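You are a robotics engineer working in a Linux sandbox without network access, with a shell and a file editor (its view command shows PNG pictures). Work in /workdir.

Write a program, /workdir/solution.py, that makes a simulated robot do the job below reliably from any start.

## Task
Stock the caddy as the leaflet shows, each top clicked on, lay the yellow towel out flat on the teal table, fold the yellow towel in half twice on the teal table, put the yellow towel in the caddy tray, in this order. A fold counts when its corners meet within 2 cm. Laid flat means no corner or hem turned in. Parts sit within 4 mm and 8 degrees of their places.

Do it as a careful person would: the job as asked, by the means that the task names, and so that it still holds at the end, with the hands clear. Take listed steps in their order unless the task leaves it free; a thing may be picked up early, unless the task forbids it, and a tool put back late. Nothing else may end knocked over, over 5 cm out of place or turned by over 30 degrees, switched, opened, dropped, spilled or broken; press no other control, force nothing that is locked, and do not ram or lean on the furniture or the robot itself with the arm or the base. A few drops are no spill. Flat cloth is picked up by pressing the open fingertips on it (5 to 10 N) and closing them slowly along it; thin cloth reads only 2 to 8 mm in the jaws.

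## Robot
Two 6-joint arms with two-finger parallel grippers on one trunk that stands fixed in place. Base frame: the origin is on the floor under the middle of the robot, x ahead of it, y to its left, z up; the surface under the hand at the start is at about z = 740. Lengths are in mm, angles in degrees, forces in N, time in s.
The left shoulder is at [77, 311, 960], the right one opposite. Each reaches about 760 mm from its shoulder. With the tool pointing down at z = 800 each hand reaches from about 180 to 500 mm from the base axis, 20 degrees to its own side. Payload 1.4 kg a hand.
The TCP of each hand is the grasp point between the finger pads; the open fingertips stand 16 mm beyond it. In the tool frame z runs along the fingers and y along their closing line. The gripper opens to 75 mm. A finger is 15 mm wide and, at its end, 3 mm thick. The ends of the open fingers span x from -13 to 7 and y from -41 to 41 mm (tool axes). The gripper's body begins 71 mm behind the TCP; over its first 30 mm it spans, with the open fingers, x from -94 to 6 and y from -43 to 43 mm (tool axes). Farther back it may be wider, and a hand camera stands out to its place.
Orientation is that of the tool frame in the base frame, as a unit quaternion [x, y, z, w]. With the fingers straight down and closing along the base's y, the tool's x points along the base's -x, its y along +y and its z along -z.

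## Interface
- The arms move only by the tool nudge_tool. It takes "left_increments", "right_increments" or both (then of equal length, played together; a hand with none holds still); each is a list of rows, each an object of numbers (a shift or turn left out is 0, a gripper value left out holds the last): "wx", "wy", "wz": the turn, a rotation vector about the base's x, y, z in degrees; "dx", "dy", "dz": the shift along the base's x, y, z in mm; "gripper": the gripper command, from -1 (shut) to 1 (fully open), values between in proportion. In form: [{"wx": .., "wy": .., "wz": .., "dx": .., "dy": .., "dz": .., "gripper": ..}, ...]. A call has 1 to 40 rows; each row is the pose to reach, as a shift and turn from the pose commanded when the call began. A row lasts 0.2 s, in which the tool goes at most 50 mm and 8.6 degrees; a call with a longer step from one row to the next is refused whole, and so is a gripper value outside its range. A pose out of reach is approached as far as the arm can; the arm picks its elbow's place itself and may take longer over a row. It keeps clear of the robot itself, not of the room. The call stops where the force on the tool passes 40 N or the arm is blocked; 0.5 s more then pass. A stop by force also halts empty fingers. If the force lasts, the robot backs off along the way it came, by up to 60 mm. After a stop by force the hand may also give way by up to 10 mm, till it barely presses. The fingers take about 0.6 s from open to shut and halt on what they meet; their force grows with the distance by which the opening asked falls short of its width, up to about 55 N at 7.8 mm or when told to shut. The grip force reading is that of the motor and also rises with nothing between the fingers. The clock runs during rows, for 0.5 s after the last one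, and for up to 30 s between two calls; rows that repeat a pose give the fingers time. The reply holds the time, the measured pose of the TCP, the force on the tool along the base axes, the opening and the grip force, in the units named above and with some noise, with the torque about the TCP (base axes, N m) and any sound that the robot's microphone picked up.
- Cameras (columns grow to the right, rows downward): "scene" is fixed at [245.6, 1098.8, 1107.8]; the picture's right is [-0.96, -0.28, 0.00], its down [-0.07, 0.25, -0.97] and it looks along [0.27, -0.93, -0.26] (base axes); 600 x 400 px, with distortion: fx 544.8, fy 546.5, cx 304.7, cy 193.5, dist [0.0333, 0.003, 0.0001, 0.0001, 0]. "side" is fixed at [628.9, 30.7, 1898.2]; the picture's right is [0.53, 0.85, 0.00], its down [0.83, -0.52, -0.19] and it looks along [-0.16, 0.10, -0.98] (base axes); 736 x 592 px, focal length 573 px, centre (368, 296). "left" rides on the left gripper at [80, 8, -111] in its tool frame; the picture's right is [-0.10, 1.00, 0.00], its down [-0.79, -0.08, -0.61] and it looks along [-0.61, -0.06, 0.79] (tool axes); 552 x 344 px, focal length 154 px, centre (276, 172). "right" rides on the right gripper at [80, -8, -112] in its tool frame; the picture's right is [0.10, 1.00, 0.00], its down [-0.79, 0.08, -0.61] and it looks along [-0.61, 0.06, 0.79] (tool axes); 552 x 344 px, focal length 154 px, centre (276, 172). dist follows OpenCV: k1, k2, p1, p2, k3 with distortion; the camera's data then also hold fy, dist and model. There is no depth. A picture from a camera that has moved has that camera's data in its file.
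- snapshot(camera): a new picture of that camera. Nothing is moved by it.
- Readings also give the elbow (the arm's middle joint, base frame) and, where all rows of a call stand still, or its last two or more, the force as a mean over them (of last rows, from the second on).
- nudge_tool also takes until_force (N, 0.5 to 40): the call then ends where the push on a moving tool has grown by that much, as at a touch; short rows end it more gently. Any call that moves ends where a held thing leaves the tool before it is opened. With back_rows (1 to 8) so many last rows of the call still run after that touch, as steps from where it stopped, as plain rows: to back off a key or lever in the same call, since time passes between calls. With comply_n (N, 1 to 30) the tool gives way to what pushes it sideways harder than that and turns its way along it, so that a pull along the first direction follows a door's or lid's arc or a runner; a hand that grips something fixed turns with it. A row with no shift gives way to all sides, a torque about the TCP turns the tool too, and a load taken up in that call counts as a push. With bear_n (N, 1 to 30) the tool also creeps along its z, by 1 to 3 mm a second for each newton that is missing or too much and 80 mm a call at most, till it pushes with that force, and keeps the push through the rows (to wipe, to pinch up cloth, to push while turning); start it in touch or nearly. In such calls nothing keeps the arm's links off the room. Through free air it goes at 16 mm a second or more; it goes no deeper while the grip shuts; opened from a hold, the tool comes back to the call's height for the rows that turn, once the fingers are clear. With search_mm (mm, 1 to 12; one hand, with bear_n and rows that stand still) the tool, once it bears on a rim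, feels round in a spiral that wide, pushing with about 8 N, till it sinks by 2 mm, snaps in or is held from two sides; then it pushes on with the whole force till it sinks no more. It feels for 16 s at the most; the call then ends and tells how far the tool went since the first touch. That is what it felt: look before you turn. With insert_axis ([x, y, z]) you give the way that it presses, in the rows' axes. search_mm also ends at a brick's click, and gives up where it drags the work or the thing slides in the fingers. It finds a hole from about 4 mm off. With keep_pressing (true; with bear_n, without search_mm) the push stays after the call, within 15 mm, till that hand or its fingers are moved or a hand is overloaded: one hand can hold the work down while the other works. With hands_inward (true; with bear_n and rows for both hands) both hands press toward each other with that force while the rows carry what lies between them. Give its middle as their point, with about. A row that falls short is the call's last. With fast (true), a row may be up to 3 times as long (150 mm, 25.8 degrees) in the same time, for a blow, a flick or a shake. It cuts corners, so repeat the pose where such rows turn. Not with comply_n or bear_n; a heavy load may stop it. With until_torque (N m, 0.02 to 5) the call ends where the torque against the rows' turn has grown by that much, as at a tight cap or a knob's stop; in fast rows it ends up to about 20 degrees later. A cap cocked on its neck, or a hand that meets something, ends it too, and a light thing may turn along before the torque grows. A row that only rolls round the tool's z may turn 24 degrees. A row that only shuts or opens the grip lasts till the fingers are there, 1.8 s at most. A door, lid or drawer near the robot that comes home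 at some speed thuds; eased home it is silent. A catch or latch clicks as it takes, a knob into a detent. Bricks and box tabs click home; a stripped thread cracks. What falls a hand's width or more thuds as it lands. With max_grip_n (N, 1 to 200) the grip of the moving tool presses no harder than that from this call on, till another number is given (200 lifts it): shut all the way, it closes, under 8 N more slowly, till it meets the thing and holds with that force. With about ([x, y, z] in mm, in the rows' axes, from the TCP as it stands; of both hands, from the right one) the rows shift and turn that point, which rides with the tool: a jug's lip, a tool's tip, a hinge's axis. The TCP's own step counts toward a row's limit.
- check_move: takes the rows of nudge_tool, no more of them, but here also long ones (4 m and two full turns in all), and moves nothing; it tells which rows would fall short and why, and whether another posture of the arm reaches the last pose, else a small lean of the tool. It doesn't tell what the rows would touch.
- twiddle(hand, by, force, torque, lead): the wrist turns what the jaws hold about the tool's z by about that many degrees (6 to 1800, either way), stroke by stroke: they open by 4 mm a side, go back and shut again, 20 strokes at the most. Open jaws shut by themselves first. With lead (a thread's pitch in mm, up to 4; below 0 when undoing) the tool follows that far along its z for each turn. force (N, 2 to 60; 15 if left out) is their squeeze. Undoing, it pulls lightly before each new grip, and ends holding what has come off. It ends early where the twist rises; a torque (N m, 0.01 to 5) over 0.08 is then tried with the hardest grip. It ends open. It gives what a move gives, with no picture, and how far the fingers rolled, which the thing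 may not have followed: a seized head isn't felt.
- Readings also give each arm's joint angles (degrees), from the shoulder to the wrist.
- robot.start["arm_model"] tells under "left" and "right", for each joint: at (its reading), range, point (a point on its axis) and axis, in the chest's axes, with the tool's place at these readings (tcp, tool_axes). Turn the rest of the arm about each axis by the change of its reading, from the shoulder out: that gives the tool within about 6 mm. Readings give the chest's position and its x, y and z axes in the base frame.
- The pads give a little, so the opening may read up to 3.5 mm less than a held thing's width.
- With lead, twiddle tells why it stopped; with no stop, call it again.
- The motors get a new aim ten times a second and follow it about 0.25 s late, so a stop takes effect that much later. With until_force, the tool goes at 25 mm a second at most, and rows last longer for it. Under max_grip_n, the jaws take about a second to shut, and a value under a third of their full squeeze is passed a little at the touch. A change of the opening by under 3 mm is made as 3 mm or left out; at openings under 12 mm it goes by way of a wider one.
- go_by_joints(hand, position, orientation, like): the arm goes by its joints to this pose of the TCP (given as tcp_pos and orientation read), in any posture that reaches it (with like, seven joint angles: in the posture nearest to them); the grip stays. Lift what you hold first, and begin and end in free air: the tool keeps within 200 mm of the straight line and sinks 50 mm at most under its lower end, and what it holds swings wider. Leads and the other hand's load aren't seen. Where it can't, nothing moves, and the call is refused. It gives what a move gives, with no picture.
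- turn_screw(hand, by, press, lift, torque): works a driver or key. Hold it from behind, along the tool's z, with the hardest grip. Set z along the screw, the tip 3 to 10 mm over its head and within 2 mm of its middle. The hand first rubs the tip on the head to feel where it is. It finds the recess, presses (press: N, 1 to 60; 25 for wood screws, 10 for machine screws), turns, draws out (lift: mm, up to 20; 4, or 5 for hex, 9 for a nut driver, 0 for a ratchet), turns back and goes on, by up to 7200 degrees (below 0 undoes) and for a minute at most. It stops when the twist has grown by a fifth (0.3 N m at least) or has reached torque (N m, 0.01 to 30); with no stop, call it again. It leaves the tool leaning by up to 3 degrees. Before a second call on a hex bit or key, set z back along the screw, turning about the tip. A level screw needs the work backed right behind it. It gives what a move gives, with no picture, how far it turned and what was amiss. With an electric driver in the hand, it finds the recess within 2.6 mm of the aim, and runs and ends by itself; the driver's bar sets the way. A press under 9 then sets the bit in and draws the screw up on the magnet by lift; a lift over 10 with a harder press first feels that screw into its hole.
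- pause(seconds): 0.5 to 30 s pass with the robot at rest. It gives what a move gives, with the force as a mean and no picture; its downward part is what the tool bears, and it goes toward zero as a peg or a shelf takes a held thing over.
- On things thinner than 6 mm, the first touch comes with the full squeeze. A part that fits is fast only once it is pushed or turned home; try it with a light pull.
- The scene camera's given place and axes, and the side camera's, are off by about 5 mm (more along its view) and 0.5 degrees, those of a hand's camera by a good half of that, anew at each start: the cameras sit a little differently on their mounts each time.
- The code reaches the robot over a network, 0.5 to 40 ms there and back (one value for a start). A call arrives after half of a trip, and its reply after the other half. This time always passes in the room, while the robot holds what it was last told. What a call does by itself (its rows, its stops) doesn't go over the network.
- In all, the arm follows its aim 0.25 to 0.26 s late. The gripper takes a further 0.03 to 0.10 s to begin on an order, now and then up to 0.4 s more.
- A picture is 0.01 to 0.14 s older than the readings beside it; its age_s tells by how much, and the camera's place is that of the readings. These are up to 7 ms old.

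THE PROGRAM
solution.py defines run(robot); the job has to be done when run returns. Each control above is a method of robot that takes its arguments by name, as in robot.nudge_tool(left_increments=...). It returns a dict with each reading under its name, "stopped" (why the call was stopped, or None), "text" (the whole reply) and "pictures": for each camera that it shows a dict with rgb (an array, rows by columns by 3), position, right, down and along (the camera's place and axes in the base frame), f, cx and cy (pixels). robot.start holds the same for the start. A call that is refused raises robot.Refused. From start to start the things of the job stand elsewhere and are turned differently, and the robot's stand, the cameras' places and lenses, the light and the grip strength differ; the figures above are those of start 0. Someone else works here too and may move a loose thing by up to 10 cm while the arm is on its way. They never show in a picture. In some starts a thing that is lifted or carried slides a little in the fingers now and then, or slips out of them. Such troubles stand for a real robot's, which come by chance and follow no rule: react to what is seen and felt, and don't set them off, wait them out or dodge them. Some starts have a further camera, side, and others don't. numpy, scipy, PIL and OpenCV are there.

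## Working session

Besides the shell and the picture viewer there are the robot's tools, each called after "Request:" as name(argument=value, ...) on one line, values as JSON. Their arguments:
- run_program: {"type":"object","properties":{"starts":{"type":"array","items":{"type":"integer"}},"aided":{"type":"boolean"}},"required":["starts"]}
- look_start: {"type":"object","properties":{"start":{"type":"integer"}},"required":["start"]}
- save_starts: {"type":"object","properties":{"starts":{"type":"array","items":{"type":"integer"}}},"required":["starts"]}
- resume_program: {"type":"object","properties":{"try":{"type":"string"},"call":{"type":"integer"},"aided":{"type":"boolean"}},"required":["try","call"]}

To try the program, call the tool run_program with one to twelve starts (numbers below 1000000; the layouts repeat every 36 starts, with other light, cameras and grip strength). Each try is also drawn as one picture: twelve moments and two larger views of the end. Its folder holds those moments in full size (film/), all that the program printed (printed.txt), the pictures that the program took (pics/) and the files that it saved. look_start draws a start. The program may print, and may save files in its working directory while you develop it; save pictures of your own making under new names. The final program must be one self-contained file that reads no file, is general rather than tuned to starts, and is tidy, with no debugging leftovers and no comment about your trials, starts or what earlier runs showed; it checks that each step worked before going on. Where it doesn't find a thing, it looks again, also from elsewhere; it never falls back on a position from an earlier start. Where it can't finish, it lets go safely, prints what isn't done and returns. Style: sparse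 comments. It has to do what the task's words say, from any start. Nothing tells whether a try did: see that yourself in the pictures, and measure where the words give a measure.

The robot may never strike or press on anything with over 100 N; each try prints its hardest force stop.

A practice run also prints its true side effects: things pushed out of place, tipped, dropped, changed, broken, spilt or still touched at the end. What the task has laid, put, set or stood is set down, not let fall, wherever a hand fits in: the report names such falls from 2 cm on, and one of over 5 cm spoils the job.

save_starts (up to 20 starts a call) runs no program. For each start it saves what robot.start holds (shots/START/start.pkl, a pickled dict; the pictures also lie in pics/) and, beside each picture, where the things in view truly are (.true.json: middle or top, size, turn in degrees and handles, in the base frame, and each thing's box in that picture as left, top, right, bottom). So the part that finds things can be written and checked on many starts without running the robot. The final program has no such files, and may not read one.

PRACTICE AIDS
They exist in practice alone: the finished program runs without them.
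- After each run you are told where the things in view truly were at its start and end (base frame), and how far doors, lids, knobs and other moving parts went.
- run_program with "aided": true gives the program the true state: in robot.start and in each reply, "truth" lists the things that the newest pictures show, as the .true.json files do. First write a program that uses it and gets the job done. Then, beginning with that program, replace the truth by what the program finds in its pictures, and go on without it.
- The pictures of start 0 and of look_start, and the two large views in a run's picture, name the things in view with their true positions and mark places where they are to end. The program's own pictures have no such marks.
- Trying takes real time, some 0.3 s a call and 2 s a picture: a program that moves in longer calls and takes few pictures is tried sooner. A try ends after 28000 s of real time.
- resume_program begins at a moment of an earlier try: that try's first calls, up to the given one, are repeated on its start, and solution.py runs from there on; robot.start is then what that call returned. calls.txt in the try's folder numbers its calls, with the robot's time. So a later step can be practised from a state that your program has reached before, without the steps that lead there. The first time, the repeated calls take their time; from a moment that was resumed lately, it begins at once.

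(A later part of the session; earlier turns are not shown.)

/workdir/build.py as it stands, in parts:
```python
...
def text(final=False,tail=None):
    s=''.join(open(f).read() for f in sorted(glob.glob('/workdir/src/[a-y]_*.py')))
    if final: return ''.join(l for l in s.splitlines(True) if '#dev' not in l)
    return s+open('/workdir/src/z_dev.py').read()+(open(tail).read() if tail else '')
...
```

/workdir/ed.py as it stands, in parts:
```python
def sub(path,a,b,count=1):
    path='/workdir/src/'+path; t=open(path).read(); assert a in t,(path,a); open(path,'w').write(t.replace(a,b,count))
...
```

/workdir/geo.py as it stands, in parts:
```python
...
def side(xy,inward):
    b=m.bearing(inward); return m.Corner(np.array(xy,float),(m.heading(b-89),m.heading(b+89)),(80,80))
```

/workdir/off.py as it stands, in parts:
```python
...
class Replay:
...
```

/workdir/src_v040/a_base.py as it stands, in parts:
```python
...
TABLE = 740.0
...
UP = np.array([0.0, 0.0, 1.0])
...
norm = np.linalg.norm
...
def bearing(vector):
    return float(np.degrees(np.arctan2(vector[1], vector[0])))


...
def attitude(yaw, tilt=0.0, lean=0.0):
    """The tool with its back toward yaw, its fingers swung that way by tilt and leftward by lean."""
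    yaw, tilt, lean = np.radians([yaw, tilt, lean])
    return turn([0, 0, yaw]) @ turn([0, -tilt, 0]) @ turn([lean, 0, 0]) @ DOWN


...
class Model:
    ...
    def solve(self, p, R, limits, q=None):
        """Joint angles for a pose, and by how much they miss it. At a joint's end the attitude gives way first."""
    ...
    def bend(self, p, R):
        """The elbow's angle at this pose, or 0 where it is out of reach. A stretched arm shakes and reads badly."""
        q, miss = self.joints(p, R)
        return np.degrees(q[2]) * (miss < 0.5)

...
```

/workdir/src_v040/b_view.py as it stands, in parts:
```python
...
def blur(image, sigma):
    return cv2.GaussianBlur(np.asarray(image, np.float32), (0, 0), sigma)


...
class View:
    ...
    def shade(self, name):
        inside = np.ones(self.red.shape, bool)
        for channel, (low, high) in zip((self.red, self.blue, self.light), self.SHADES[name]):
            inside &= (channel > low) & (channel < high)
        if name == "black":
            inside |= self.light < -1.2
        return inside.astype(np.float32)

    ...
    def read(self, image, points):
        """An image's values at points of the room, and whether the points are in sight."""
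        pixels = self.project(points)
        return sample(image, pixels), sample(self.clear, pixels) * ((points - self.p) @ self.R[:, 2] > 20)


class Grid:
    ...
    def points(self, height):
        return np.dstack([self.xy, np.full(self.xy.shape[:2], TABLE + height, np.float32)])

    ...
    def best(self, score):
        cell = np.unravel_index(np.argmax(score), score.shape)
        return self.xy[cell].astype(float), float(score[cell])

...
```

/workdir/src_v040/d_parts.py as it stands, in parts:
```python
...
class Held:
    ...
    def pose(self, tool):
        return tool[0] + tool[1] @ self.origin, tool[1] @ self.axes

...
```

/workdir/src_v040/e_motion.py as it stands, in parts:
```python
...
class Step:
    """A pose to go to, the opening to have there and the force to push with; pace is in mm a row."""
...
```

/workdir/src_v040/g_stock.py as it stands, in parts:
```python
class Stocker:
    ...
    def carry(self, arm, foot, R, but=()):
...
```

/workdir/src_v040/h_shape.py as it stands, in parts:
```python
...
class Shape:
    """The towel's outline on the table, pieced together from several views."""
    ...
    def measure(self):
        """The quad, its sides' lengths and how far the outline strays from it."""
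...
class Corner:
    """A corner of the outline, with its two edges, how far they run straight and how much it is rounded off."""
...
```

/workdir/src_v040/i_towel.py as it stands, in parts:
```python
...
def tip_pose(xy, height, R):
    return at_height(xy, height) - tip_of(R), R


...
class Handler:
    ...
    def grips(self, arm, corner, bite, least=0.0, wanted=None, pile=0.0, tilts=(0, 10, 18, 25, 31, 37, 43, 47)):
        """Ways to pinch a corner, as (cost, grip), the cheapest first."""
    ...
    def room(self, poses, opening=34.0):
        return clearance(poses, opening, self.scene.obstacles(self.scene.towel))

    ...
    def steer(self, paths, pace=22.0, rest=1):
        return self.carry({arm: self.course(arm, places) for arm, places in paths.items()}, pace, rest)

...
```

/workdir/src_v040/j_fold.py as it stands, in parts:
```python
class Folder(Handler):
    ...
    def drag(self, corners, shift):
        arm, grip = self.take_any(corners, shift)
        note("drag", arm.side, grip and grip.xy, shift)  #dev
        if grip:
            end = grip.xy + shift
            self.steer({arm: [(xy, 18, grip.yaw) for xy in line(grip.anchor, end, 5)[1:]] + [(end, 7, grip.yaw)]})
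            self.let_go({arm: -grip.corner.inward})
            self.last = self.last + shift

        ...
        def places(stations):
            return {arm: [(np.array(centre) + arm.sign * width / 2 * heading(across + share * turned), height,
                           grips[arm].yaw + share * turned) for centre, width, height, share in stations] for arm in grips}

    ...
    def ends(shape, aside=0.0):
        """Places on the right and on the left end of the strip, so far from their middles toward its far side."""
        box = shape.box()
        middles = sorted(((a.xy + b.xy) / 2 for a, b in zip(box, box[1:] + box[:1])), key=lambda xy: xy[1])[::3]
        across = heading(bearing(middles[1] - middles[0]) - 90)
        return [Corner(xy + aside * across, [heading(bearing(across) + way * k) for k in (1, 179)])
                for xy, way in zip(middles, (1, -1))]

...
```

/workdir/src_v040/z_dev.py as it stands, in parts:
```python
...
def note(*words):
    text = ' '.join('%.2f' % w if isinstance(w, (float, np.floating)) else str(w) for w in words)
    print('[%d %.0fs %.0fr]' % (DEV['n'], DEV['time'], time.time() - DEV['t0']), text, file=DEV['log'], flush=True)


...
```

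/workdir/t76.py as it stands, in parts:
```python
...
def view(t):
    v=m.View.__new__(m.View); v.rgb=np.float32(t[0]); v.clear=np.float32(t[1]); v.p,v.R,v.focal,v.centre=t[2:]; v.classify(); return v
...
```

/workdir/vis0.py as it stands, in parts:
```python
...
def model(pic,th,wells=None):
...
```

```bash
cd /workdir && wc -l solution.py src/*.py && python3 lint.py; grep -n "blunt" src/*.py; awk 'length>125 {print FILENAME": "FNR": "length}' solution.py
```

```text
  2579 solution.py
   214 src/a_base.py
   242 src/b_view.py
   280 src/c_scene.py
   280 src/d_parts.py
   210 src/e_motion.py
   224 src/f_look.py
   307 src/g_stock.py
   162 src/h_shape.py
   278 src/i_towel.py
   426 src/j_fold.py
    15 src/y_main.py
   136 src/z_dev.py
  5353 total
unused arg border view
unused local follow moved 963
unused local is_flat quad 2222
unused local draw_aside right 2440
attrs never read {'blunt'}
src/h_shape.py:149:    def __init__(self, xy, edges, lengths=(0, 0), blunt=0.0, index=0):
src/h_shape.py:150:        self.xy, self.edges, self.lengths, self.blunt, self.index = xy, edges, lengths, blunt, index
solution.py: 765: 142
solution.py: 766: 132
solution.py: 775: 135
solution.py: 910: 131
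solution.py: 1193: 126
solution.py: 1762: 128
solution.py: 1948: 134
solution.py: 2076: 131
solution.py: 2151: 130
solution.py: 2174: 130
solution.py: 2352: 128
solution.py: 2374: 128
solution.py: 2409: 133
solution.py: 2422: 126
solution.py: 2448: 136
solution.py: 2492: 130
```

```bash
cd /workdir && sed -n 105,162p src/h_shape.py; sed -n 195,240p src/d_parts.py; grep -n "quad" src/i_towel.py | head -20; grep -n "def draw_aside" -A22 src/j_fold.py; grep -n "def border" -A8 src/*.py
```

```text
        while count < len(points):
            chord = unit(points[count] - points[0])
            if np.abs((points[:count] - points[0]) @ [chord[1], -chord[0]]).max() > 2.5 + 0.05 * count:
                break
            count += 1
        return centre, along, self.STEP * (count + 2)

    def corners(self, widest=140.0):
        """The outline's convex corners, anticlockwise."""
        points, found = self.outline, []
        ahead, behind = (unit(np.roll(points, k, 0) - points) for k in (-10, 10))
        angles = np.degrees(np.arctan2(cross(ahead, behind), (ahead * behind).sum(1))) % 360
        least = np.min([np.roll(angles, k) for k in range(-10, 11)], axis=0)
        for index in np.nonzero((angles <= least) & (angles < widest))[0]:
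            (a, onward, first), (b, back, second) = self.run(index, 1), self.run(index, -1)
            meet = a + onward * cross(b - a, back) / max(cross(onward, back), 0.1)
            found.append(Corner(meet if norm(meet - points[index]) < 7 else points[index], (onward, back),
                                (first, second), norm(meet - points[index]), index))
        return found

    def quad(self):
        """The four corners that span most of the outline."""
        quads = itertools.combinations(self.corners(), 4)
        return max(quads, key=lambda quad: cv2.contourArea(np.float32([c.xy for c in quad])), default=None)

    def box(self):
        """The corners of the least rectangle round the outline."""
        points = cv2.boxPoints(cv2.minAreaRect(np.float32(self.outline))).astype(float) if len(self.outline) else []
        return [Corner(points[k - 1], unit(points[[k, k - 2]] - points[k - 1])) for k in range(len(points))]

    def measure(self):
        """The quad, its sides' lengths and how far the outline strays from it."""
        quad = self.quad()
        if quad is None:
            return None, np.zeros(4), np.inf
        points = np.array([corner.xy for corner in quad])
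        polygon = np.float32(points)
        stray = max(abs(cv2.pointPolygonTest(polygon, tuple(point), True)) for point in self.outline)
        return quad, norm(np.roll(points, -1, 0) - points, axis=1), stray


class Corner:
    """A corner of the outline, with its two edges, how far they run straight and how much it is rounded off."""

    def __init__(self, xy, edges, lengths=(0, 0), blunt=0.0, index=0):
        self.xy, self.edges, self.lengths, self.blunt, self.index = xy, edges, lengths, blunt, index
        self.inward = unit(edges[0] + edges[1])
        self.angle = np.degrees(np.arccos(np.clip(edges[0] @ edges[1], -1, 1)))

    @property
    def bite(self):
        """How deep to pinch it: a clean corner needs little, and then comes out of the jaws without creases."""
        return 29.0 if self.likeness > 0.6 and min(self.lengths) > 70 else 36.0

    @property
    def likeness(self):
        """How much it looks like one of the towel's own corners, from 0 to 1."""
        return np.exp(-((self.angle - 88) / 28) ** 2) * (0.6 + 0.4 * min(*self.lengths, 150) / 150)
    def pose(self, tool):
        return tool[0] + tool[1] @ self.origin, tool[1] @ self.axes

    def cover(self, view, mask, value, grow=0):
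        for cloud in self.kind.clouds:
            paint(mask, view.project_tool(cloud @ self.axes.T + self.origin), value, grow)

    def has_slid(self, view):
        mask, looks, costs = np.zeros_like(view.clear), np.log(blur(view.rgb, 0.7) + 8), []
        self.cover(view, mask, 1)
        rows, columns = np.nonzero(mask * cv2.erode(view.clear, np.ones((13, 1))))
        for shift in range(-12, 13):
            change = looks[np.clip(rows + shift, 0, len(looks) - 1), columns] - self.looks[rows, columns]
            costs.append(np.minimum(norm(change - np.median(change, axis=0), axis=1), 0.5).mean())
        return min(costs[11:14]) - min(costs) > 0.02 or min(costs) > 0.4

    def fit(self, view, moved):
        """Fits a slide and a turn in the jaws to the outline; returns the share of it that is matched, and the pose."""
        tool, firmness = view.tool(), np.diag(np.array([2.0, 0.6, 8.0, np.radians(3)]) ** -2)
        slide = np.column_stack([np.cross([0, 1, 0], self.axes[:, 2]), [0, 1, 0], self.axes[:, 2]])
        for span in (4, 3, 3, 2, 2, 2):
            swing = turn([0, moved[3], 0])
            origin, axes = swing @ self.origin + slide @ moved[:3], swing @ self.axes
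            match = match_outline(view, *silhouette(view, self.kind, tool[0] + tool[1] @ origin, tool[1] @ axes), span)
            miss, weight, gradient, _ = equations(view, *match, 0.35 * span)
            J = np.c_[gradient @ tool[1] @ slide, (gradient * np.cross(tool[1][:, 1], match[0] - tool[0])).sum(1)]
            moved = moved - np.linalg.solve(J.T @ (J * weight[:, None]) + firmness, J.T @ (weight * miss) + firmness @ moved)
        hits, count = support(view, match)
        return hits / max(count, 10) - 0.005 * moved @ firmness @ moved, origin, axes, moved

    def follow(self, view):
        """Keeps the pose up to date. Returns False where the part has slid and its outline isn't found."""
        if not self.has_slid(view):
            return True
        fits = [self.fit(view, np.array([x, 0, z, 0.0])) for z in (0, -4, -8, -12) for x in (0, -4, 4)]
        matched, self.origin, self.axes, moved = max(fits, key=lambda fit: fit[0])
        note("SLID", self.name, matched, moved * [1, 1, 1, 57.3])  #dev
        self.looks = np.log(blur(view.rgb, 0.7) + 8)
        return matched > 0.55


class Heap:
    """The room that the towel takes up."""

    def __init__(self, outline, height=45.0):
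        self.corners = cv2.convexHull(np.float32(outline))[:, 0].astype(float)
289:    def draw_aside(self):
290-        """Draws the strip to where the hands have room for the second fold. Returns False where it lies there."""
291-        right, left = self.ends(self.shape)
292-        shift = np.array([395, min(self.scene.caddy.xy[1] - 295, -148)]) - left.xy
293-        if shift[1] > -18:
294-            return False
295-        shift[0] = np.clip(shift[0], shift[1] / 2, -shift[1] / 2)
296-        grip = self.take_end(np.clip(120 * cross(left.inward, shift) / (left.inward @ shift), -48, 48))
297-        note("aside", left.xy, shift, bearing(right.inward))  #dev
298-        if grip:
299-            self.last = self.last + shift
300-            if self.carry({self.right: [tip_pose(grip.anchor + t * shift, 12, grip.attitude(14 + 16 * t)) for t in (0.3, 0.6, 1)]}, 18):
301-                self.slip_off(self.right, left.inward, opening=32)
302-            else:
303-                self.abandon([self.right])
304-        return True
305-
306-    def fold_again(self):
307-        """Folds the strip's right end onto its left one.
308-
309-        The hand holds it nearer to the loose corners, which would else flop over; the crease is stiffer.
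310-        """
311-        checkpoint(self, "fold again")  #dev
src/c_scene.py:28:    def border(self, view):
src/c_scene.py-29-        """Points, tangents and trust along the thing's border with the teal top."""
src/c_scene.py-30-        return np.zeros((0, 3)), np.zeros((0, 3)), np.zeros(0)
src/c_scene.py-31-
src/c_scene.py-32-    def match(self, view, span):
src/c_scene.py-33-        """Model points in sight, their normals, the edges found there and the trust in each."""
src/c_scene.py-34-        points, tangents, trust = self.border(view)
src/c_scene.py-35-        seen = view.sees(points)
src/c_scene.py-36-        points, trust, (at, normals) = points[seen], trust[seen], view.across(points[seen], tangents[seen])
--
src/c_scene.py:51:    def border(self, view):
src/c_scene.py-52-        along = np.cross(self.outward, UP)
src/c_scene.py-53-        points = self.world(line(-along * self.length / 2, along * self.length / 2, int(self.length / 20)))
src/c_scene.py-54-        above = (self.world(np.zeros(3)) - view.p) @ self.outward > 15
src/c_scene.py-55-        points = points[above & (norm(points - view.p, axis=1) < 750)]
src/c_scene.py-56-        return points, np.tile(along, (len(points), 1)), np.full(len(points), 0.5)
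src/c_scene.py-57-
src/c_scene.py-58-
src/c_scene.py-59-class Caddy(Landmark):
--
src/c_scene.py:73:    def border(self, view):
src/c_scene.py-74-        (x, y), eye, pieces = self.HALF, self.local(view.p)[:2], []
src/c_scene.py-75-        for a, b, top in (((x, y), (-x, y), self.WALL), ((-x, y), (-x, -72), self.WALL),
src/c_scene.py-76-                          ((-x, -84), (-x, -y), self.BLOCK), ((-x, -y), (x, -y), self.BLOCK),
src/c_scene.py-77-                          ((x, -y), (x, -84), self.BLOCK), ((x, -72), (x, y), self.WALL)):
src/c_scene.py-78-            along, count = unit(np.subtract(b, a)), int(norm(np.subtract(b, a)) / 10)
src/c_scene.py-79-            height = 0.0 if (eye - a) @ [along[1], -along[0]] > 0 else top
src/c_scene.py-80-            pieces.append((line((*a, height), (*b, height), count, 0.04), np.tile([*along, 0], (count, 1)),
src/c_scene.py-81-                           np.full(count, 1.0 if height else 0.3)))
```

```bash
cd /workdir && awk 'length>125 {print FNR": "$0}' solution.py; cat ed.py; cat build.py
```

```text
765:             (values, seen), rays = view.read(blur(np.dstack([view.shade(self.side[0]), view.shade(self.top[0])]), 1), points), view.p - points
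766:             area = seen * np.maximum((rays * (self.normals @ frames)).sum(2), 0) / norm(rays, axis=2) ** 3 * (caddy.gap(points) > 0)
775:     "applicator": Kind([[(24, 0), (24, 25), (23, 28.3)], [(6.5, 28.3), (6.5, 38)]], ("grey", 22, 29), ("orange", 10), 17, 10, (0, 20)),
910:             part, agreed = cls(name, foot, foot[2] - TABLE, bearing(axis), np.degrees(np.arccos(axis[2]))), (hits / shown)[best[0]]
1193:             rows = {arm.side + "_increments": [self.row(arm, *item) for item in chunk[1:41]] for arm, chunk in chunks.items()}
1762:             fit = np.linalg.solve(J.T @ (J * trust[:, None]) + np.diag([1e-6, 600 * (trust.sum() + 2)]), J.T @ (trust * values))
1948:         steps = [Step(*self.pose(), pace=4), Step(*self.pose(), force=push * UP, rows=3), Step(*self.pose(), force=push * UP, rows=2)]
2076:         self.rig.move({arm: [Step(*grip.pose(0, 0), 0.0, rows=2), Step(*grip.pose(14, 0), pace=7)] for arm, grip in grips.items()})
2151:         arm.move(Step(opened, R, opening, rows=3), Step(opened, R), Step(out, R, pace=6), Step(out + 60 * UP, R, pace=15), rest=0)
2174:     STOWING = [(55, -55, 270, 5, 15), (55, -74, 195, 5, 15), (15, -78, 160, 5, 10), (-35, -78, 125, 5, 5), (-48, -61, 103, 12, 0),
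2352:         if good and self.steer(places(stations[:1]), 22, 3) and self.steer(places(stations[1:] + [((end, y), span, 7, 1)]), 20):
2374:             options.append((min(self.room(poses[4:] + [(poses[-1][0] + np.r_[25 * way, -7], poses[-1][1])]), 22), share, poses))
2409:             arches = {arm: self.turn_over(arm, grips[arm], goal + gap * away + [0, 7]) for arm, goal, gap in zip(grips, near, short)}
2422:             back = {arm: poses[first:6][::-1] + [grips[arm].pose(14, 0)] * (first == 0) for arm, (poses, _) in arches.items()}
2448:             if self.carry({self.right: [tip_pose(grip.anchor + t * shift, 12, grip.attitude(14 + 16 * t)) for t in (0.3, 0.6, 1)]}, 18):
2492:             poses.append(max(options, key=lambda pose: min(self.left.model.bend(*pose), 45) + 4 * min(self.room([pose], 12), 12)))
def sub(path,a,b,count=1):
    path='/workdir/src/'+path; t=open(path).read(); assert a in t,(path,a); open(path,'w').write(t.replace(a,b,count))
def between(path,a,b,new):
    path='/workdir/src/'+path; t=open(path).read(); i=t.index(a); j=t.index(b,i) if b else len(t); open(path,'w').write(t[:i]+new+t[j:])
import sys,glob,re
def text(final=False,tail=None):
    s=''.join(open(f).read() for f in sorted(glob.glob('/workdir/src/[a-y]_*.py')))
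    if final: return ''.join(l for l in s.splitlines(True) if '#dev' not in l)
    return s+open('/workdir/src/z_dev.py').read()+(open(tail).read() if tail else '')
if __name__=='__main__':
    a=sys.argv[1:]
    open('/workdir/solution.py','w').write(text('final' in a,a[0] if a and a[0]!='final' else None))
```

```bash
cd /workdir && cp -r src src_v040b && sed -n 758,780p solution.py; echo ...; sed -n 905,912p solution.py; echo ...; sed -n 1191,1194p solution.py; sed -n 1760,1763p solution.py; sed -n 1946,1950p solution.py; sed -n 2074,2077p solution.py; sed -n 2149,2152p solution.py; sed -n 2172,2177p solution.py; sed -n 2218,2230p solution.py; sed -n 2349,2354p solution.py; sed -n 2370,2376p solution.py; sed -n 2406,2410p solution.py; sed -n 2420,2424p solution.py; sed -n 2488,2493p solution.py; grep -n "def is_flat" -A12 src/*.py
```

```text
    def shown(self, views, middles, axes, caddy):
        """For parts with these middles and axes: how much of them the views show in the right shade, and in all."""
        first = unit(np.cross(axes, [0.01, 0, 1]))
        frames = np.stack([first, np.cross(axes, first), axes], axis=1)
        points, hits, total = middles[:, None] + self.skin @ frames, 0.0, 1e-6
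        for view in views:
            (values, seen), rays = view.read(blur(np.dstack([view.shade(self.side[0]), view.shade(self.top[0])]), 1), points), view.p - points
            area = seen * np.maximum((rays * (self.normals @ frames)).sum(2), 0) / norm(rays, axis=2) ** 3 * (caddy.gap(points) > 0)
            hits, total = hits + (area * np.where(self.band, values[..., 0], values[..., 1])).sum(1), total + area.sum(1)
        return hits, total


KINDS = {
    "bottle": Kind([[(19.9, 0), (19.9, 70), (17, 76.5), (9, 81.5)], [(8, 81.5), (8, 97.3)]],
                   ("white", 17, 80), ("navy", 38), 38, 0, (19, 68)),
    "tin": Kind([[(25.6, 0), (25.6, 38.5), (24.8, 39.7)]], ("cream", 23, 39), ("green", 10), 21, 6),
    "applicator": Kind([[(24, 0), (24, 25), (23, 28.3)], [(6.5, 28.3), (6.5, 38)]], ("grey", 22, 29), ("orange", 10), 17, 10, (0, 20)),
    "cap": Kind([[(11.3, 0), (11.3, 17.5), (10.3, 19.2)]], ("purple", 11, 16), ("purple", 10), 3, 8),
    "lid": Kind([[(29.3, 0), (29.3, 11), (28.5, 12.2)]], ("green", 29, 11), ("green", 7), 2, 11),
    "grip": Kind([[(12.7, 0), (14.6, 21), (14.6, 24.5), (12.5, 26.6)]], ("black", 14, 20), ("black", 13), 9, 4),
}

...
                hits, shown = kind.shown(views, poses[:, :3], poses[:, 3:], caddy)
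                best = np.argsort(0.4 * shown - hits)[:40]
                poses = np.tile(poses[best], (25, 1))
            axis = unit(poses[:8, 3:].mean(0))
            foot = poses[:8, :3].mean(0) - kind.height / 2 * axis
            part, agreed = cls(name, foot, foot[2] - TABLE, bearing(axis), np.degrees(np.arccos(axis[2]))), (hits / shown)[best[0]]
            matched = part.refine(views)
            return (hits - 0.4 * shown)[best[0]] * matched, agreed, poses[0], part
...
                for chunk, item in zip(chunks.values(), items):
                    chunk += glide(chunk[-1], item, int(count))
            rows = {arm.side + "_increments": [self.row(arm, *item) for item in chunk[1:41]] for arm, chunk in chunks.items()}
            reply = self.call("nudge_tool", **rows, **options)
        for spread in (12, 6, 3, 3):
            trust = weights / (1 + ((values - J @ fit) / spread) ** 2)
            fit = np.linalg.solve(J.T @ (J * trust[:, None]) + np.diag([1e-6, 600 * (trust.sum() + 2)]), J.T @ (trust * values))
        offsets.append(fit[0] if trust.sum() > 0.6 else np.nan)
        """Presses and shuts. On a pile the push helps the outer finger over the table, and eases off under the rim."""
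        push = np.r_[0.22 * self.pile * self.way, -self.PRESS] * (self.level == 0)
        steps = [Step(*self.pose(), pace=4), Step(*self.pose(), force=push * UP, rows=3), Step(*self.pose(), force=push * UP, rows=2)]
        for width, ease in zip([*np.linspace(self.opening, 13, 5)[1:], 0.0], (0, 0.01, 0.03, 0.05, 0.06)):
            steps.append(Step(*self.pose(0, width), width, (1 - ease * self.pile) * push, rows=1 + (width > 0)))
            arm.trust_readings()
        self.rig.move({arm: grip.steps() for arm, grip in grips.items()}, rest=2)
        self.rig.move({arm: [Step(*grip.pose(0, 0), 0.0, rows=2), Step(*grip.pose(14, 0), pace=7)] for arm, grip in grips.items()})
        if self.holds(grips):
        opened = p + (opening - arm.width) / 2 * R[:, 1] * np.sign(R[2, 1])
        out = opened + 32 * np.r_[way, slope]
        arm.move(Step(opened, R, opening, rows=3), Step(opened, R), Step(out, R, pace=6), Step(out + 60 * UP, R, pace=15), rest=0)

    FOUR_LAYERS = 9.8
    # The fingertips' x, y and height from the tray's middle, and the hand's lean and tilt.
    STOWING = [(55, -55, 270, 5, 15), (55, -74, 195, 5, 15), (15, -78, 160, 5, 10), (-35, -78, 125, 5, 5), (-48, -61, 103, 12, 0),
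               (-48, -18, 85, 25, -5), (-48, 22, 55, 37, -5), (-48, 45, 24, 39, -5)]

    def __init__(self, cell):
            limit -= 5
        return limit, far

    def is_flat(self):
        quad, sides, stray = self.shape.measure()
        return np.abs(sides - 328).max() < 18 and stray < 12.5 and self.shape.area > 0.972 * Shape.SIDE ** 2

    def is_folded(self, folds, slack=0):
        """Whether the outline is that of the towel folded so often; layers that miss each other make it larger."""
        box = np.array([corner.xy for corner in self.shape.box()])
        sides = np.sort(norm(box[:2] - box[1:3], axis=1))
        return (np.abs(sides - ((168, 337) if folds == 1 else (168, 177))) < np.add(slack, (13, 15))).all() and (
            self.shape.area > (0.91 - slack / 300) * sides.prod())
        start, end = (max(far - 410, 215), far - 22) if way > 0 else (far - 270 + drop, far - 318)
        stations = [((start, y), span, drop + 12, 1)]
        stations += [((x, y), span, height, 1) for x, height in line((start, drop + 12), (end - 35 * way, 25), 7)[1:]]
        if good and self.steer(places(stations[:1]), 22, 3) and self.steer(places(stations[1:] + [((end, y), span, 7, 1)]), 20):
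            self.dropped = np.array([self.tip(arm)[:2] for arm in grips])
            self.let_go({arm: unit(np.array([way * (span < 360), arm.sign])) for arm in grips}, 18)
        way, path = self.arch(grip.corner.xy, grip.anchor, goal, 13)
        twist, options = np.clip(grip.yaw + 2 * wrap(bearing(way) - grip.yaw - 90, 180), -108, 108) - grip.yaw, []
        for share in (1, 0.75, 0.5, 0.25, 0):
            poses = [self.posture(arm, xy, height, grip.yaw + share * twist * min(1.2 * t, 1)) for t, xy, height in path]
            options.append((min(self.room(poses[4:] + [(poses[-1][0] + np.r_[25 * way, -7], poses[-1][1])]), 22), share, poses))
            if options[-1][0] == 22:
                break
        short, dragged = np.full(2, self.SHORT), np.full(2, 2.0)
        back, first = {arm: [] for arm in grips}, 0
        for _ in range(4):
            arches = {arm: self.turn_over(arm, grips[arm], goal + gap * away + [0, 7]) for arm, goal, gap in zip(grips, near, short)}
            if not self.carry({arm: back[arm] + poses[first:] for arm, (poses, _) in arches.items()}, 16, 2):
            first = 4 if lack.min() > -7 else 0
            short = short - np.clip(0.9 * lack, -20, 32)
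            back = {arm: poses[first:6][::-1] + [grips[arm].pose(14, 0)] * (first == 0) for arm, (poses, _) in arches.items()}
        return {arm: way for arm, (_, way) in arches.items()}

        for x, y, height, lean, tilt in self.STOWING:
            xy = caddy.world(Caddy.TRAY + np.array([x, y, 0]))[:2]
            options = [tip_pose(xy, height, swung(attitude(yaw, tilt + more), heading(yaw - 90), lean))
                       for more in (0, -4, 5, -8, 10, 15, 20)]
            poses.append(max(options, key=lambda pose: min(self.left.model.bend(*pose), 45) + 4 * min(self.room([pose], 12), 12)))
        if min(self.left.model.bend(*pose) for pose in poses) < 20 or self.room(poses, 12) < 3:
src/j_fold.py:58:    def is_flat(self):
src/j_fold.py-59-        quad, sides, stray = self.shape.measure()
src/j_fold.py-60-        note("flat?", sides, "stray", stray, "area", self.shape.area / Shape.SIDE ** 2, quad and np.array([c.angle for c in quad]))  #dev
src/j_fold.py-61-        return np.abs(sides - 328).max() < 18 and stray < 12.5 and self.shape.area > 0.972 * Shape.SIDE ** 2
src/j_fold.py-62-
src/j_fold.py-63-    def is_folded(self, folds, slack=0):
src/j_fold.py-64-        """Whether the outline is that of the towel folded so often; layers that miss each other make it larger."""
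src/j_fold.py-65-        box = np.array([corner.xy for corner in self.shape.box()])
src/j_fold.py-66-        sides = np.sort(norm(box[:2] - box[1:3], axis=1))
src/j_fold.py-67-        note("folded?", folds, sides, "fill %.3f" % (self.shape.area / sides.prod())) if not slack else None  #dev
src/j_fold.py-68-        return (np.abs(sides - ((168, 337) if folds == 1 else (168, 177))) < np.add(slack, (13, 15))).all() and (
src/j_fold.py-69-            self.shape.area > (0.91 - slack / 300) * sides.prod())
src/j_fold.py-70-
```

```bash
cd /workdir && cat > e100.py <<'EOF'
from ed import *
import glob,os
def S(a,b):
    hits=[f for f in glob.glob('/workdir/src/[a-y]_*.py') if a in open(f).read()]
    assert len(hits)==1,(a,hits)
    sub(os.path.basename(hits[0]),a,b)
S('''            found.append(Corner(meet if norm(meet - points[index]) < 7 else points[index], (onward, back),
                                (first, second), norm(meet - points[index]), index))''',
'''            xy = meet if norm(meet - points[index]) < 7 else points[index]
            found.append(Corner(xy, (onward, back), (first, second), index))''')
S('"""A corner of the outline, with its two edges, how far they run straight and how much it is rounded off."""','"""A corner of the outline, with its two edges and how far they run straight."""')
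S('lengths=(0, 0), blunt=0.0, index=0):','lengths=(0, 0), index=0):')
S('self.lengths, self.blunt, self.index = xy, edges, lengths, blunt, index','self.lengths, self.index = xy, edges, lengths, index')
S('firmness @ moved, origin, axes, moved','firmness @ moved, origin, axes')
S('matched, self.origin, self.axes, moved = max','matched, self.origin, self.axes = max')
S('matched, moved * [1, 1, 1, 57.3])  #dev','matched)  #dev')
S('''        quad, sides, stray = self.shape.measure()
        note("flat?", sides, "stray", stray, "area", self.shape.area / Shape.SIDE ** 2, quad and np.array([c.angle for c in quad]))''',
'''        _, sides, stray = self.shape.measure()
        note("flat?", sides, "stray", stray, "area", self.shape.area / Shape.SIDE ** 2, _ and np.array([c.angle for c in _]))''')
S('''        right, left = self.ends(self.shape)
        shift = np.array([395,''','''        left = self.ends(self.shape)[1]
        shift = np.array([395,''')
S('shift, bearing(right.inward))  #dev','shift)  #dev')
S('''            (values, seen), rays = view.read(blur(np.dstack([view.shade(self.side[0]), view.shade(self.top[0])]), 1), points), view.p - points
            area = seen * np.maximum((rays * (self.normals @ frames)).sum(2), 0) / norm(rays, axis=2) ** 3 * (caddy.gap(points) > 0)
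''','''            shades = blur(np.dstack([view.shade(self.side[0]), view.shade(self.top[0])]), 1)
            (values, seen), rays = view.read(shades, points), view.p - points
            facing = np.maximum((rays * (self.normals @ frames)).sum(2), 0)
            area = seen * facing / norm(rays, axis=2) ** 3 * (caddy.gap(points) > 0)
''')
S('''[(6.5, 28.3), (6.5, 38)]], ("grey", 22, 29),''','''[(6.5, 28.3), (6.5, 38)]],
                       ("grey", 22, 29),''')
S('''            part, agreed = cls(name, foot, foot[2] - TABLE, bearing(axis), np.degrees(np.arccos(axis[2]))), (hits / shown)[best[0]]
''','''            part = cls(name, foot, foot[2] - TABLE, bearing(axis), np.degrees(np.arccos(axis[2])))
            agreed = (hits / shown)[best[0]]
''')
S('''for item in chunk[1:41]] for arm, chunk in chunks.items()}''','''for item in chunk[1:41]]
                    for arm, chunk in chunks.items()}''')
S('''            fit = np.linalg.solve(J.T @ (J * trust[:, None]) + np.diag([1e-6, 600 * (trust.sum() + 2)]), J.T @ (trust * values))
''','''            firmness = np.diag([1e-6, 600 * (trust.sum() + 2)])
            fit = np.linalg.solve(J.T @ (J * trust[:, None]) + firmness, J.T @ (trust * values))
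''')
S('''        steps = [Step(*self.pose(), pace=4), Step(*self.pose(), force=push * UP, rows=3), Step(*self.pose(), force=push * UP, rows=2)]
''','''        steps = [Step(*self.pose(), pace=4)] + [Step(*self.pose(), force=push * UP, rows=rows) for rows in (3, 2)]
''')
S('''Step(*grip.pose(14, 0), pace=7)] for arm, grip in grips.items()})''','''Step(*grip.pose(14, 0), pace=7)]
                       for arm, grip in grips.items()})''')
S('''Step(out, R, pace=6), Step(out + 60 * UP, R, pace=15), rest=0)''','''Step(out, R, pace=6),
                 Step(out + 60 * UP, R, pace=15), rest=0)''')
S('''(-35, -78, 125, 5, 5), (-48, -61, 103, 12, 0),
               (-48, -18''','''(-35, -78, 125, 5, 5),
               (-48, -61, 103, 12, 0), (-48, -18''')
S('''        if good and self.steer(places(stations[:1]), 22, 3) and self.steer(places(stations[1:] + [((end, y), span, 7, 1)]), 20):
''','''        stations.append(((end, y), span, 7, 1))
        if good and self.steer(places(stations[:1]), 22, 3) and self.steer(places(stations[1:]), 20):
''')
S('''            options.append((min(self.room(poses[4:] + [(poses[-1][0] + np.r_[25 * way, -7], poses[-1][1])]), 22), share, poses))
''','''            beyond = poses[-1][0] + np.r_[25 * way, -7], poses[-1][1]
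            options.append((min(self.room(poses[4:] + [beyond]), 22), share, poses))
''')
S('''goal + gap * away + [0, 7]) for arm, goal, gap in zip(grips, near, short)}''','''goal + gap * away + [0, 7])
                      for arm, goal, gap in zip(grips, near, short)}''')
S('''[grips[arm].pose(14, 0)] * (first == 0) for arm, (poses, _) in arches.items()}''','''[grips[arm].pose(14, 0)] * (first == 0)
                    for arm, (poses, _) in arches.items()}''')
S('''            if self.carry({self.right: [tip_pose(grip.anchor + t * shift, 12, grip.attitude(14 + 16 * t)) for t in (0.3, 0.6, 1)]}, 18):
''','''            poses = [tip_pose(grip.anchor + t * shift, 12, grip.attitude(14 + 16 * t)) for t in (0.3, 0.6, 1)]
            if self.carry({self.right: poses}, 18):
''')
S('''            poses.append(max(options, key=lambda pose: min(self.left.model.bend(*pose), 45) + 4 * min(self.room([pose], 12), 12)))
''','''            merits = [min(self.left.model.bend(*pose), 45) + 4 * min(self.room([pose], 12), 12) for pose in options]
            poses.append(options[np.argmax(merits)])
''')
EOF
python3 e100.py && grep -n "stations" src/j_fold.py; grep -n "Corner(" src/*.py; python3 build.py; cat t87.py | head -40; ls runs | tail -14
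```

```text
172:        def places(stations):
174:                           grips[arm].yaw + share * turned) for centre, width, height, share in stations] for arm in grips}
194:        stations = [((start, y), span, drop + 12, 1)]
195:        stations += [((x, y), span, height, 1) for x, height in line((start, drop + 12), (end - 35 * way, 25), 7)[1:]]
197:        stations.append(((end, y), span, 7, 1))
198:        if good and self.steer(places(stations[:1]), 22, 3) and self.steer(places(stations[1:]), 20):
src/h_shape.py:123:            found.append(Corner(xy, (onward, back), (first, second), index))
src/h_shape.py:134:        return [Corner(points[k - 1], unit(points[[k, k - 2]] - points[k - 1])) for k in range(len(points))]
src/i_towel.py:38:        return Grip(Corner(xy, self.corner.edges), self.yaw, self.tilt, self.bite, self.pile, level or self.level)
src/j_fold.py:286:        return [Corner(xy + aside * across, [heading(bearing(across) + way * k) for k in (1, 179)])
src/j_fold.py:343:        return [Corner(corner.xy + along * hem, [heading(bearing(inward) + k) for k in (-89, 89)])]
src/j_fold.py:428:            grip = Grip(Corner(xy + [0, 20], (heading(-45), heading(-135))), 0, 20, 45)
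# full replay with the present code, with the notes on stdout
from off import *
m=module()
for run in sys.argv[1:]:
    r=Replay(run,m)
    try: m._run(r)
    except End as e: print('END',e,r.i,len(r.c))
038_start321
039_start303
040_start326
040_start328
040_start336
040_start337
040_start339
040_start340
040_start342
040_start344
040_start346
040_start351
040_start352
040_start357
```

```bash
cd /workdir && sed -n 168,202p src/j_fold.py; cat off.py | head -70; cat src/y_main.py
```

```text
        left, right = grips[self.left].anchor, grips[self.right].anchor
        middle, span, across = (left + right) / 2, norm(left - right), bearing(left - right)
        turned, (limit, far) = wrap(90 - across), self.bounds()

        def places(stations):
            return {arm: [(np.array(centre) + arm.sign * width / 2 * heading(across + share * turned), height,
                           grips[arm].yaw + share * turned) for centre, width, height, share in stations] for arm in grips}

        top = np.array([far - 290, limit - Shape.SIDE / 2])
        rise = [(middle + t * (top - middle), span, height, t) for t, height in ((0, 60), (0.25, 170), (0.6, 290), (1, 370))]
        good = self.steer(places(rise), 28)
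        for _ in range(9):
            if not good:
                break
            asked = span + 22
            top[1] = limit - 20 - max(asked, 290) / 2
            good = self.steer(places([(top, asked, 370, 1)]), 12, 2)
            span = norm(self.tip(self.left) - self.tip(self.right))
            if span < asked - 9:
                break
        note("stretch", asked, span, self.left.force, self.right.force) if good else None  #dev
        held(self, grips, "taut")  #dev
        y, drop = top[1], 325 if span < 360 else 255
        contrary = self.near_misses > 0 and self.near_misses % 3 == 0
        way = 1 if span < 360 and self.trails(grips) != contrary else -1
        start, end = (max(far - 410, 215), far - 22) if way > 0 else (far - 270 + drop, far - 318)
        stations = [((start, y), span, drop + 12, 1)]
        stations += [((x, y), span, height, 1) for x, height in line((start, drop + 12), (end - 35 * way, 25), 7)[1:]]
        note("lay", way, start, end)  #dev
        stations.append(((end, y), span, 7, 1))
        if good and self.steer(places(stations[:1]), 22, 3) and self.steer(places(stations[1:]), 20):
            held(self, grips, "laid")  #dev
            self.dropped = np.array([self.tip(arm)[:2] for arm in grips])
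            self.let_go({arm: unit(np.array([way * (span < 360), arm.sign])) for arm in grips}, 18)
            self.last = np.array([end - way * drop * 0.45, y])
import os; os.environ['OMP_NUM_THREADS']='1'; os.environ['OPENBLAS_NUM_THREADS']='1'
import build,types,pickle,sys,numpy as np,cv2
def module(tail=None):
    m=types.ModuleType('sol'); t=build.text(tail=tail); open('/tmp/sol_off.py','w').write(t); exec(compile(t,'/tmp/sol_off.py','exec'),m.__dict__); return m
def calls(run):
    out=[]
    with open(f'/workdir/runs/{run}/calls.pkl','rb') as f:
        while True:
            try: out.append(pickle.load(f))
            except Exception: break
    return out
def decode(r):
    r=dict(r); r['pictures']={k:dict(p,rgb=cv2.imdecode(p['rgb'],1)) for k,p in r.get('pictures',{}).items()}; return r
class End(BaseException): pass
class Replay:
    class Refused(Exception): pass
    def __init__(s,run,m,stop=None):
        s.c=calls(run); s.m=m; s.start=decode(s.c[0][2]); s.i=0; s.stop=stop or len(s.c); m.DEV['n']=0; s.see(s.start)
    def see(s,r):
        if 'truth' in r: s.m.DEV['truth']={t['name']:t for t in r['truth']}
        s.m.DEV['time']=r.get('time',s.m.DEV['time'])
    def __getattr__(s,name):
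        def call(**a):
            s.i+=1; s.m.DEV['n']=s.i
            if s.i>=min(s.stop+1,len(s.c)): raise End('end')
            n,aa,r=s.c[s.i]
            if n!=name or aa.get('camera')!=a.get('camera'): raise End(f'diverged at {s.i}: {n} vs {name}')
            if 'refused' in r: raise s.Refused(r['refused'])
            s.see(r); return decode(r)
        return call


def run(robot):
    cell, left = Cell(robot), ["stock the caddy", "lay the towel flat, fold it twice and put it in the tray"]
    try:
        cell.survey()
        for worker in (Stocker, Folder):
            worker(cell).run()
            left.pop(0)
    except (Failure, robot.Refused) as failure:
        print("Not done: %s (%s)." % ("; ".join(left), failure))
    try:
        cell.withdraw()
    except (Failure, robot.Refused) as failure:
        print("The hands are not parked (%s)." % failure)
```

```bash
cd /workdir && cat > t90.py <<'EOF'
# full replay with the final build
from off import *
m=types.ModuleType('sol'); t=build.text(final=True); open('/tmp/sol_fin.py','w').write(t); exec(compile(t,'/tmp/sol_fin.py','exec'),m.__dict__)
m.DEV={'time':0}
for run in sys.argv[1:]:
    r=Replay(run,m)
    try: m.run(r); print('returned',run,r.i,len(r.c))
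    except End as e: print('END',run,e,r.i,len(r.c))
EOF
(time python3 t90.py 040_start326 040_start344 > /tmp/a.txt 2>&1) 2>/tmp/ta.txt & (time python3 t90.py 040_start346 040_start339 > /tmp/b.txt 2>&1) 2>/tmp/tb.txt; wait; cat /tmp/a.txt /tmp/b.txt /tmp/ta.txt; python3 build.py final; python3 -m py_compile solution.py; python3 lint.py; awk 'length>125 {print FNR": "length}' solution.py
```

```text
END 040_start326 diverged at 205: snapshot vs nudge_tool 205 358
END 040_start344 diverged at 159: pause vs nudge_tool 159 282
END 040_start346 diverged at 214: pause vs nudge_tool 214 577
END 040_start339 diverged at 218: pause vs nudge_tool 218 362

real	1m0.425s
user	0m58.830s
sys	0m0.473s
unused arg border view
attrs never read set()
```

```bash
cd /workdir && mv src src_new && cp -r src_v040b src && (python3 t90.py 040_start326 040_start344 > /tmp/a.txt 2>&1 & python3 t87.py 040_start346 040_start339 2>&1 | grep -a "^END" > /tmp/b.txt; wait); rm -r src; mv src_new src; cat /tmp/a.txt /tmp/b.txt; python3 t87.py 040_start344 2>&1 | tail -12; sed -n 155,162p runs/040_start344/calls.txt | cut -c1-200
```

```text
END 040_start326 diverged at 205: snapshot vs nudge_tool 205 358
END 040_start344 diverged at 159: pause vs nudge_tool 159 282
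[254 386s 26r] bends [112, 114, 109, 105, 94, 77, 73] 25.14 goal [ 371.9 -136.7] end [ 372.4 -162.7]
[257 393s 26r] over [('right', 6.8, array([ 373., -165.,   15.]))] (320 -164 43) (328 -158 50) (315 -134 10) (318 -128 6)
[261 401s 26r] shape (314 -138 25) (319 -121 10) (314 -132 9) (318 -126 4) open 0.27 top 40.00 area 0.26 SPREAD 17.72
[261 401s 26r] flat? [172.8 161.6 167.4 169. ] stray 11.60 area 0.26 [ 88.6  92.7 122.6  93.8]
[261 401s 26r] folded? 1 [171.3 182. ] fill 0.926
[261 401s 26r] folded? 2 [171.3 182. ] fill 0.926
[264 407s 27r] agrees [0. 0.]
[264 407s 27r] take left yaw -3 tilt 10 al 1.00 bite 55 [ 348.7 -122.1] moved [2.1 2.1] angle 177 true 1 at [-31.5  -1.2  10. ]
[266 415s 27r] shut [(10.3, array([ 4.4, -2.4,  7.8]), np.float64(5.1))]
[268 416s 27r] taken [('left', 10.3, array([ 350., -177.,   15.]))] (326 -172 51) (325 -151 22) (325 -151 13) (344 -154 3)
[273 428s 27r] carried [('left', 9.5, array([375., 392., 265.]))] (344 377 292) (345 404 288) (345 408 283) (360 415 263)
END diverged at 275: snapshot vs nudge_tool 275 282
155 212.1 s snapshot
156 214.4 s nudge_tool
157 219.0 s nudge_tool
158 220.8 s nudge_tool
159 222.9 s pause
160 222.9 s snapshot
161 223.0 s snapshot
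162 227.1 s nudge_tool
```

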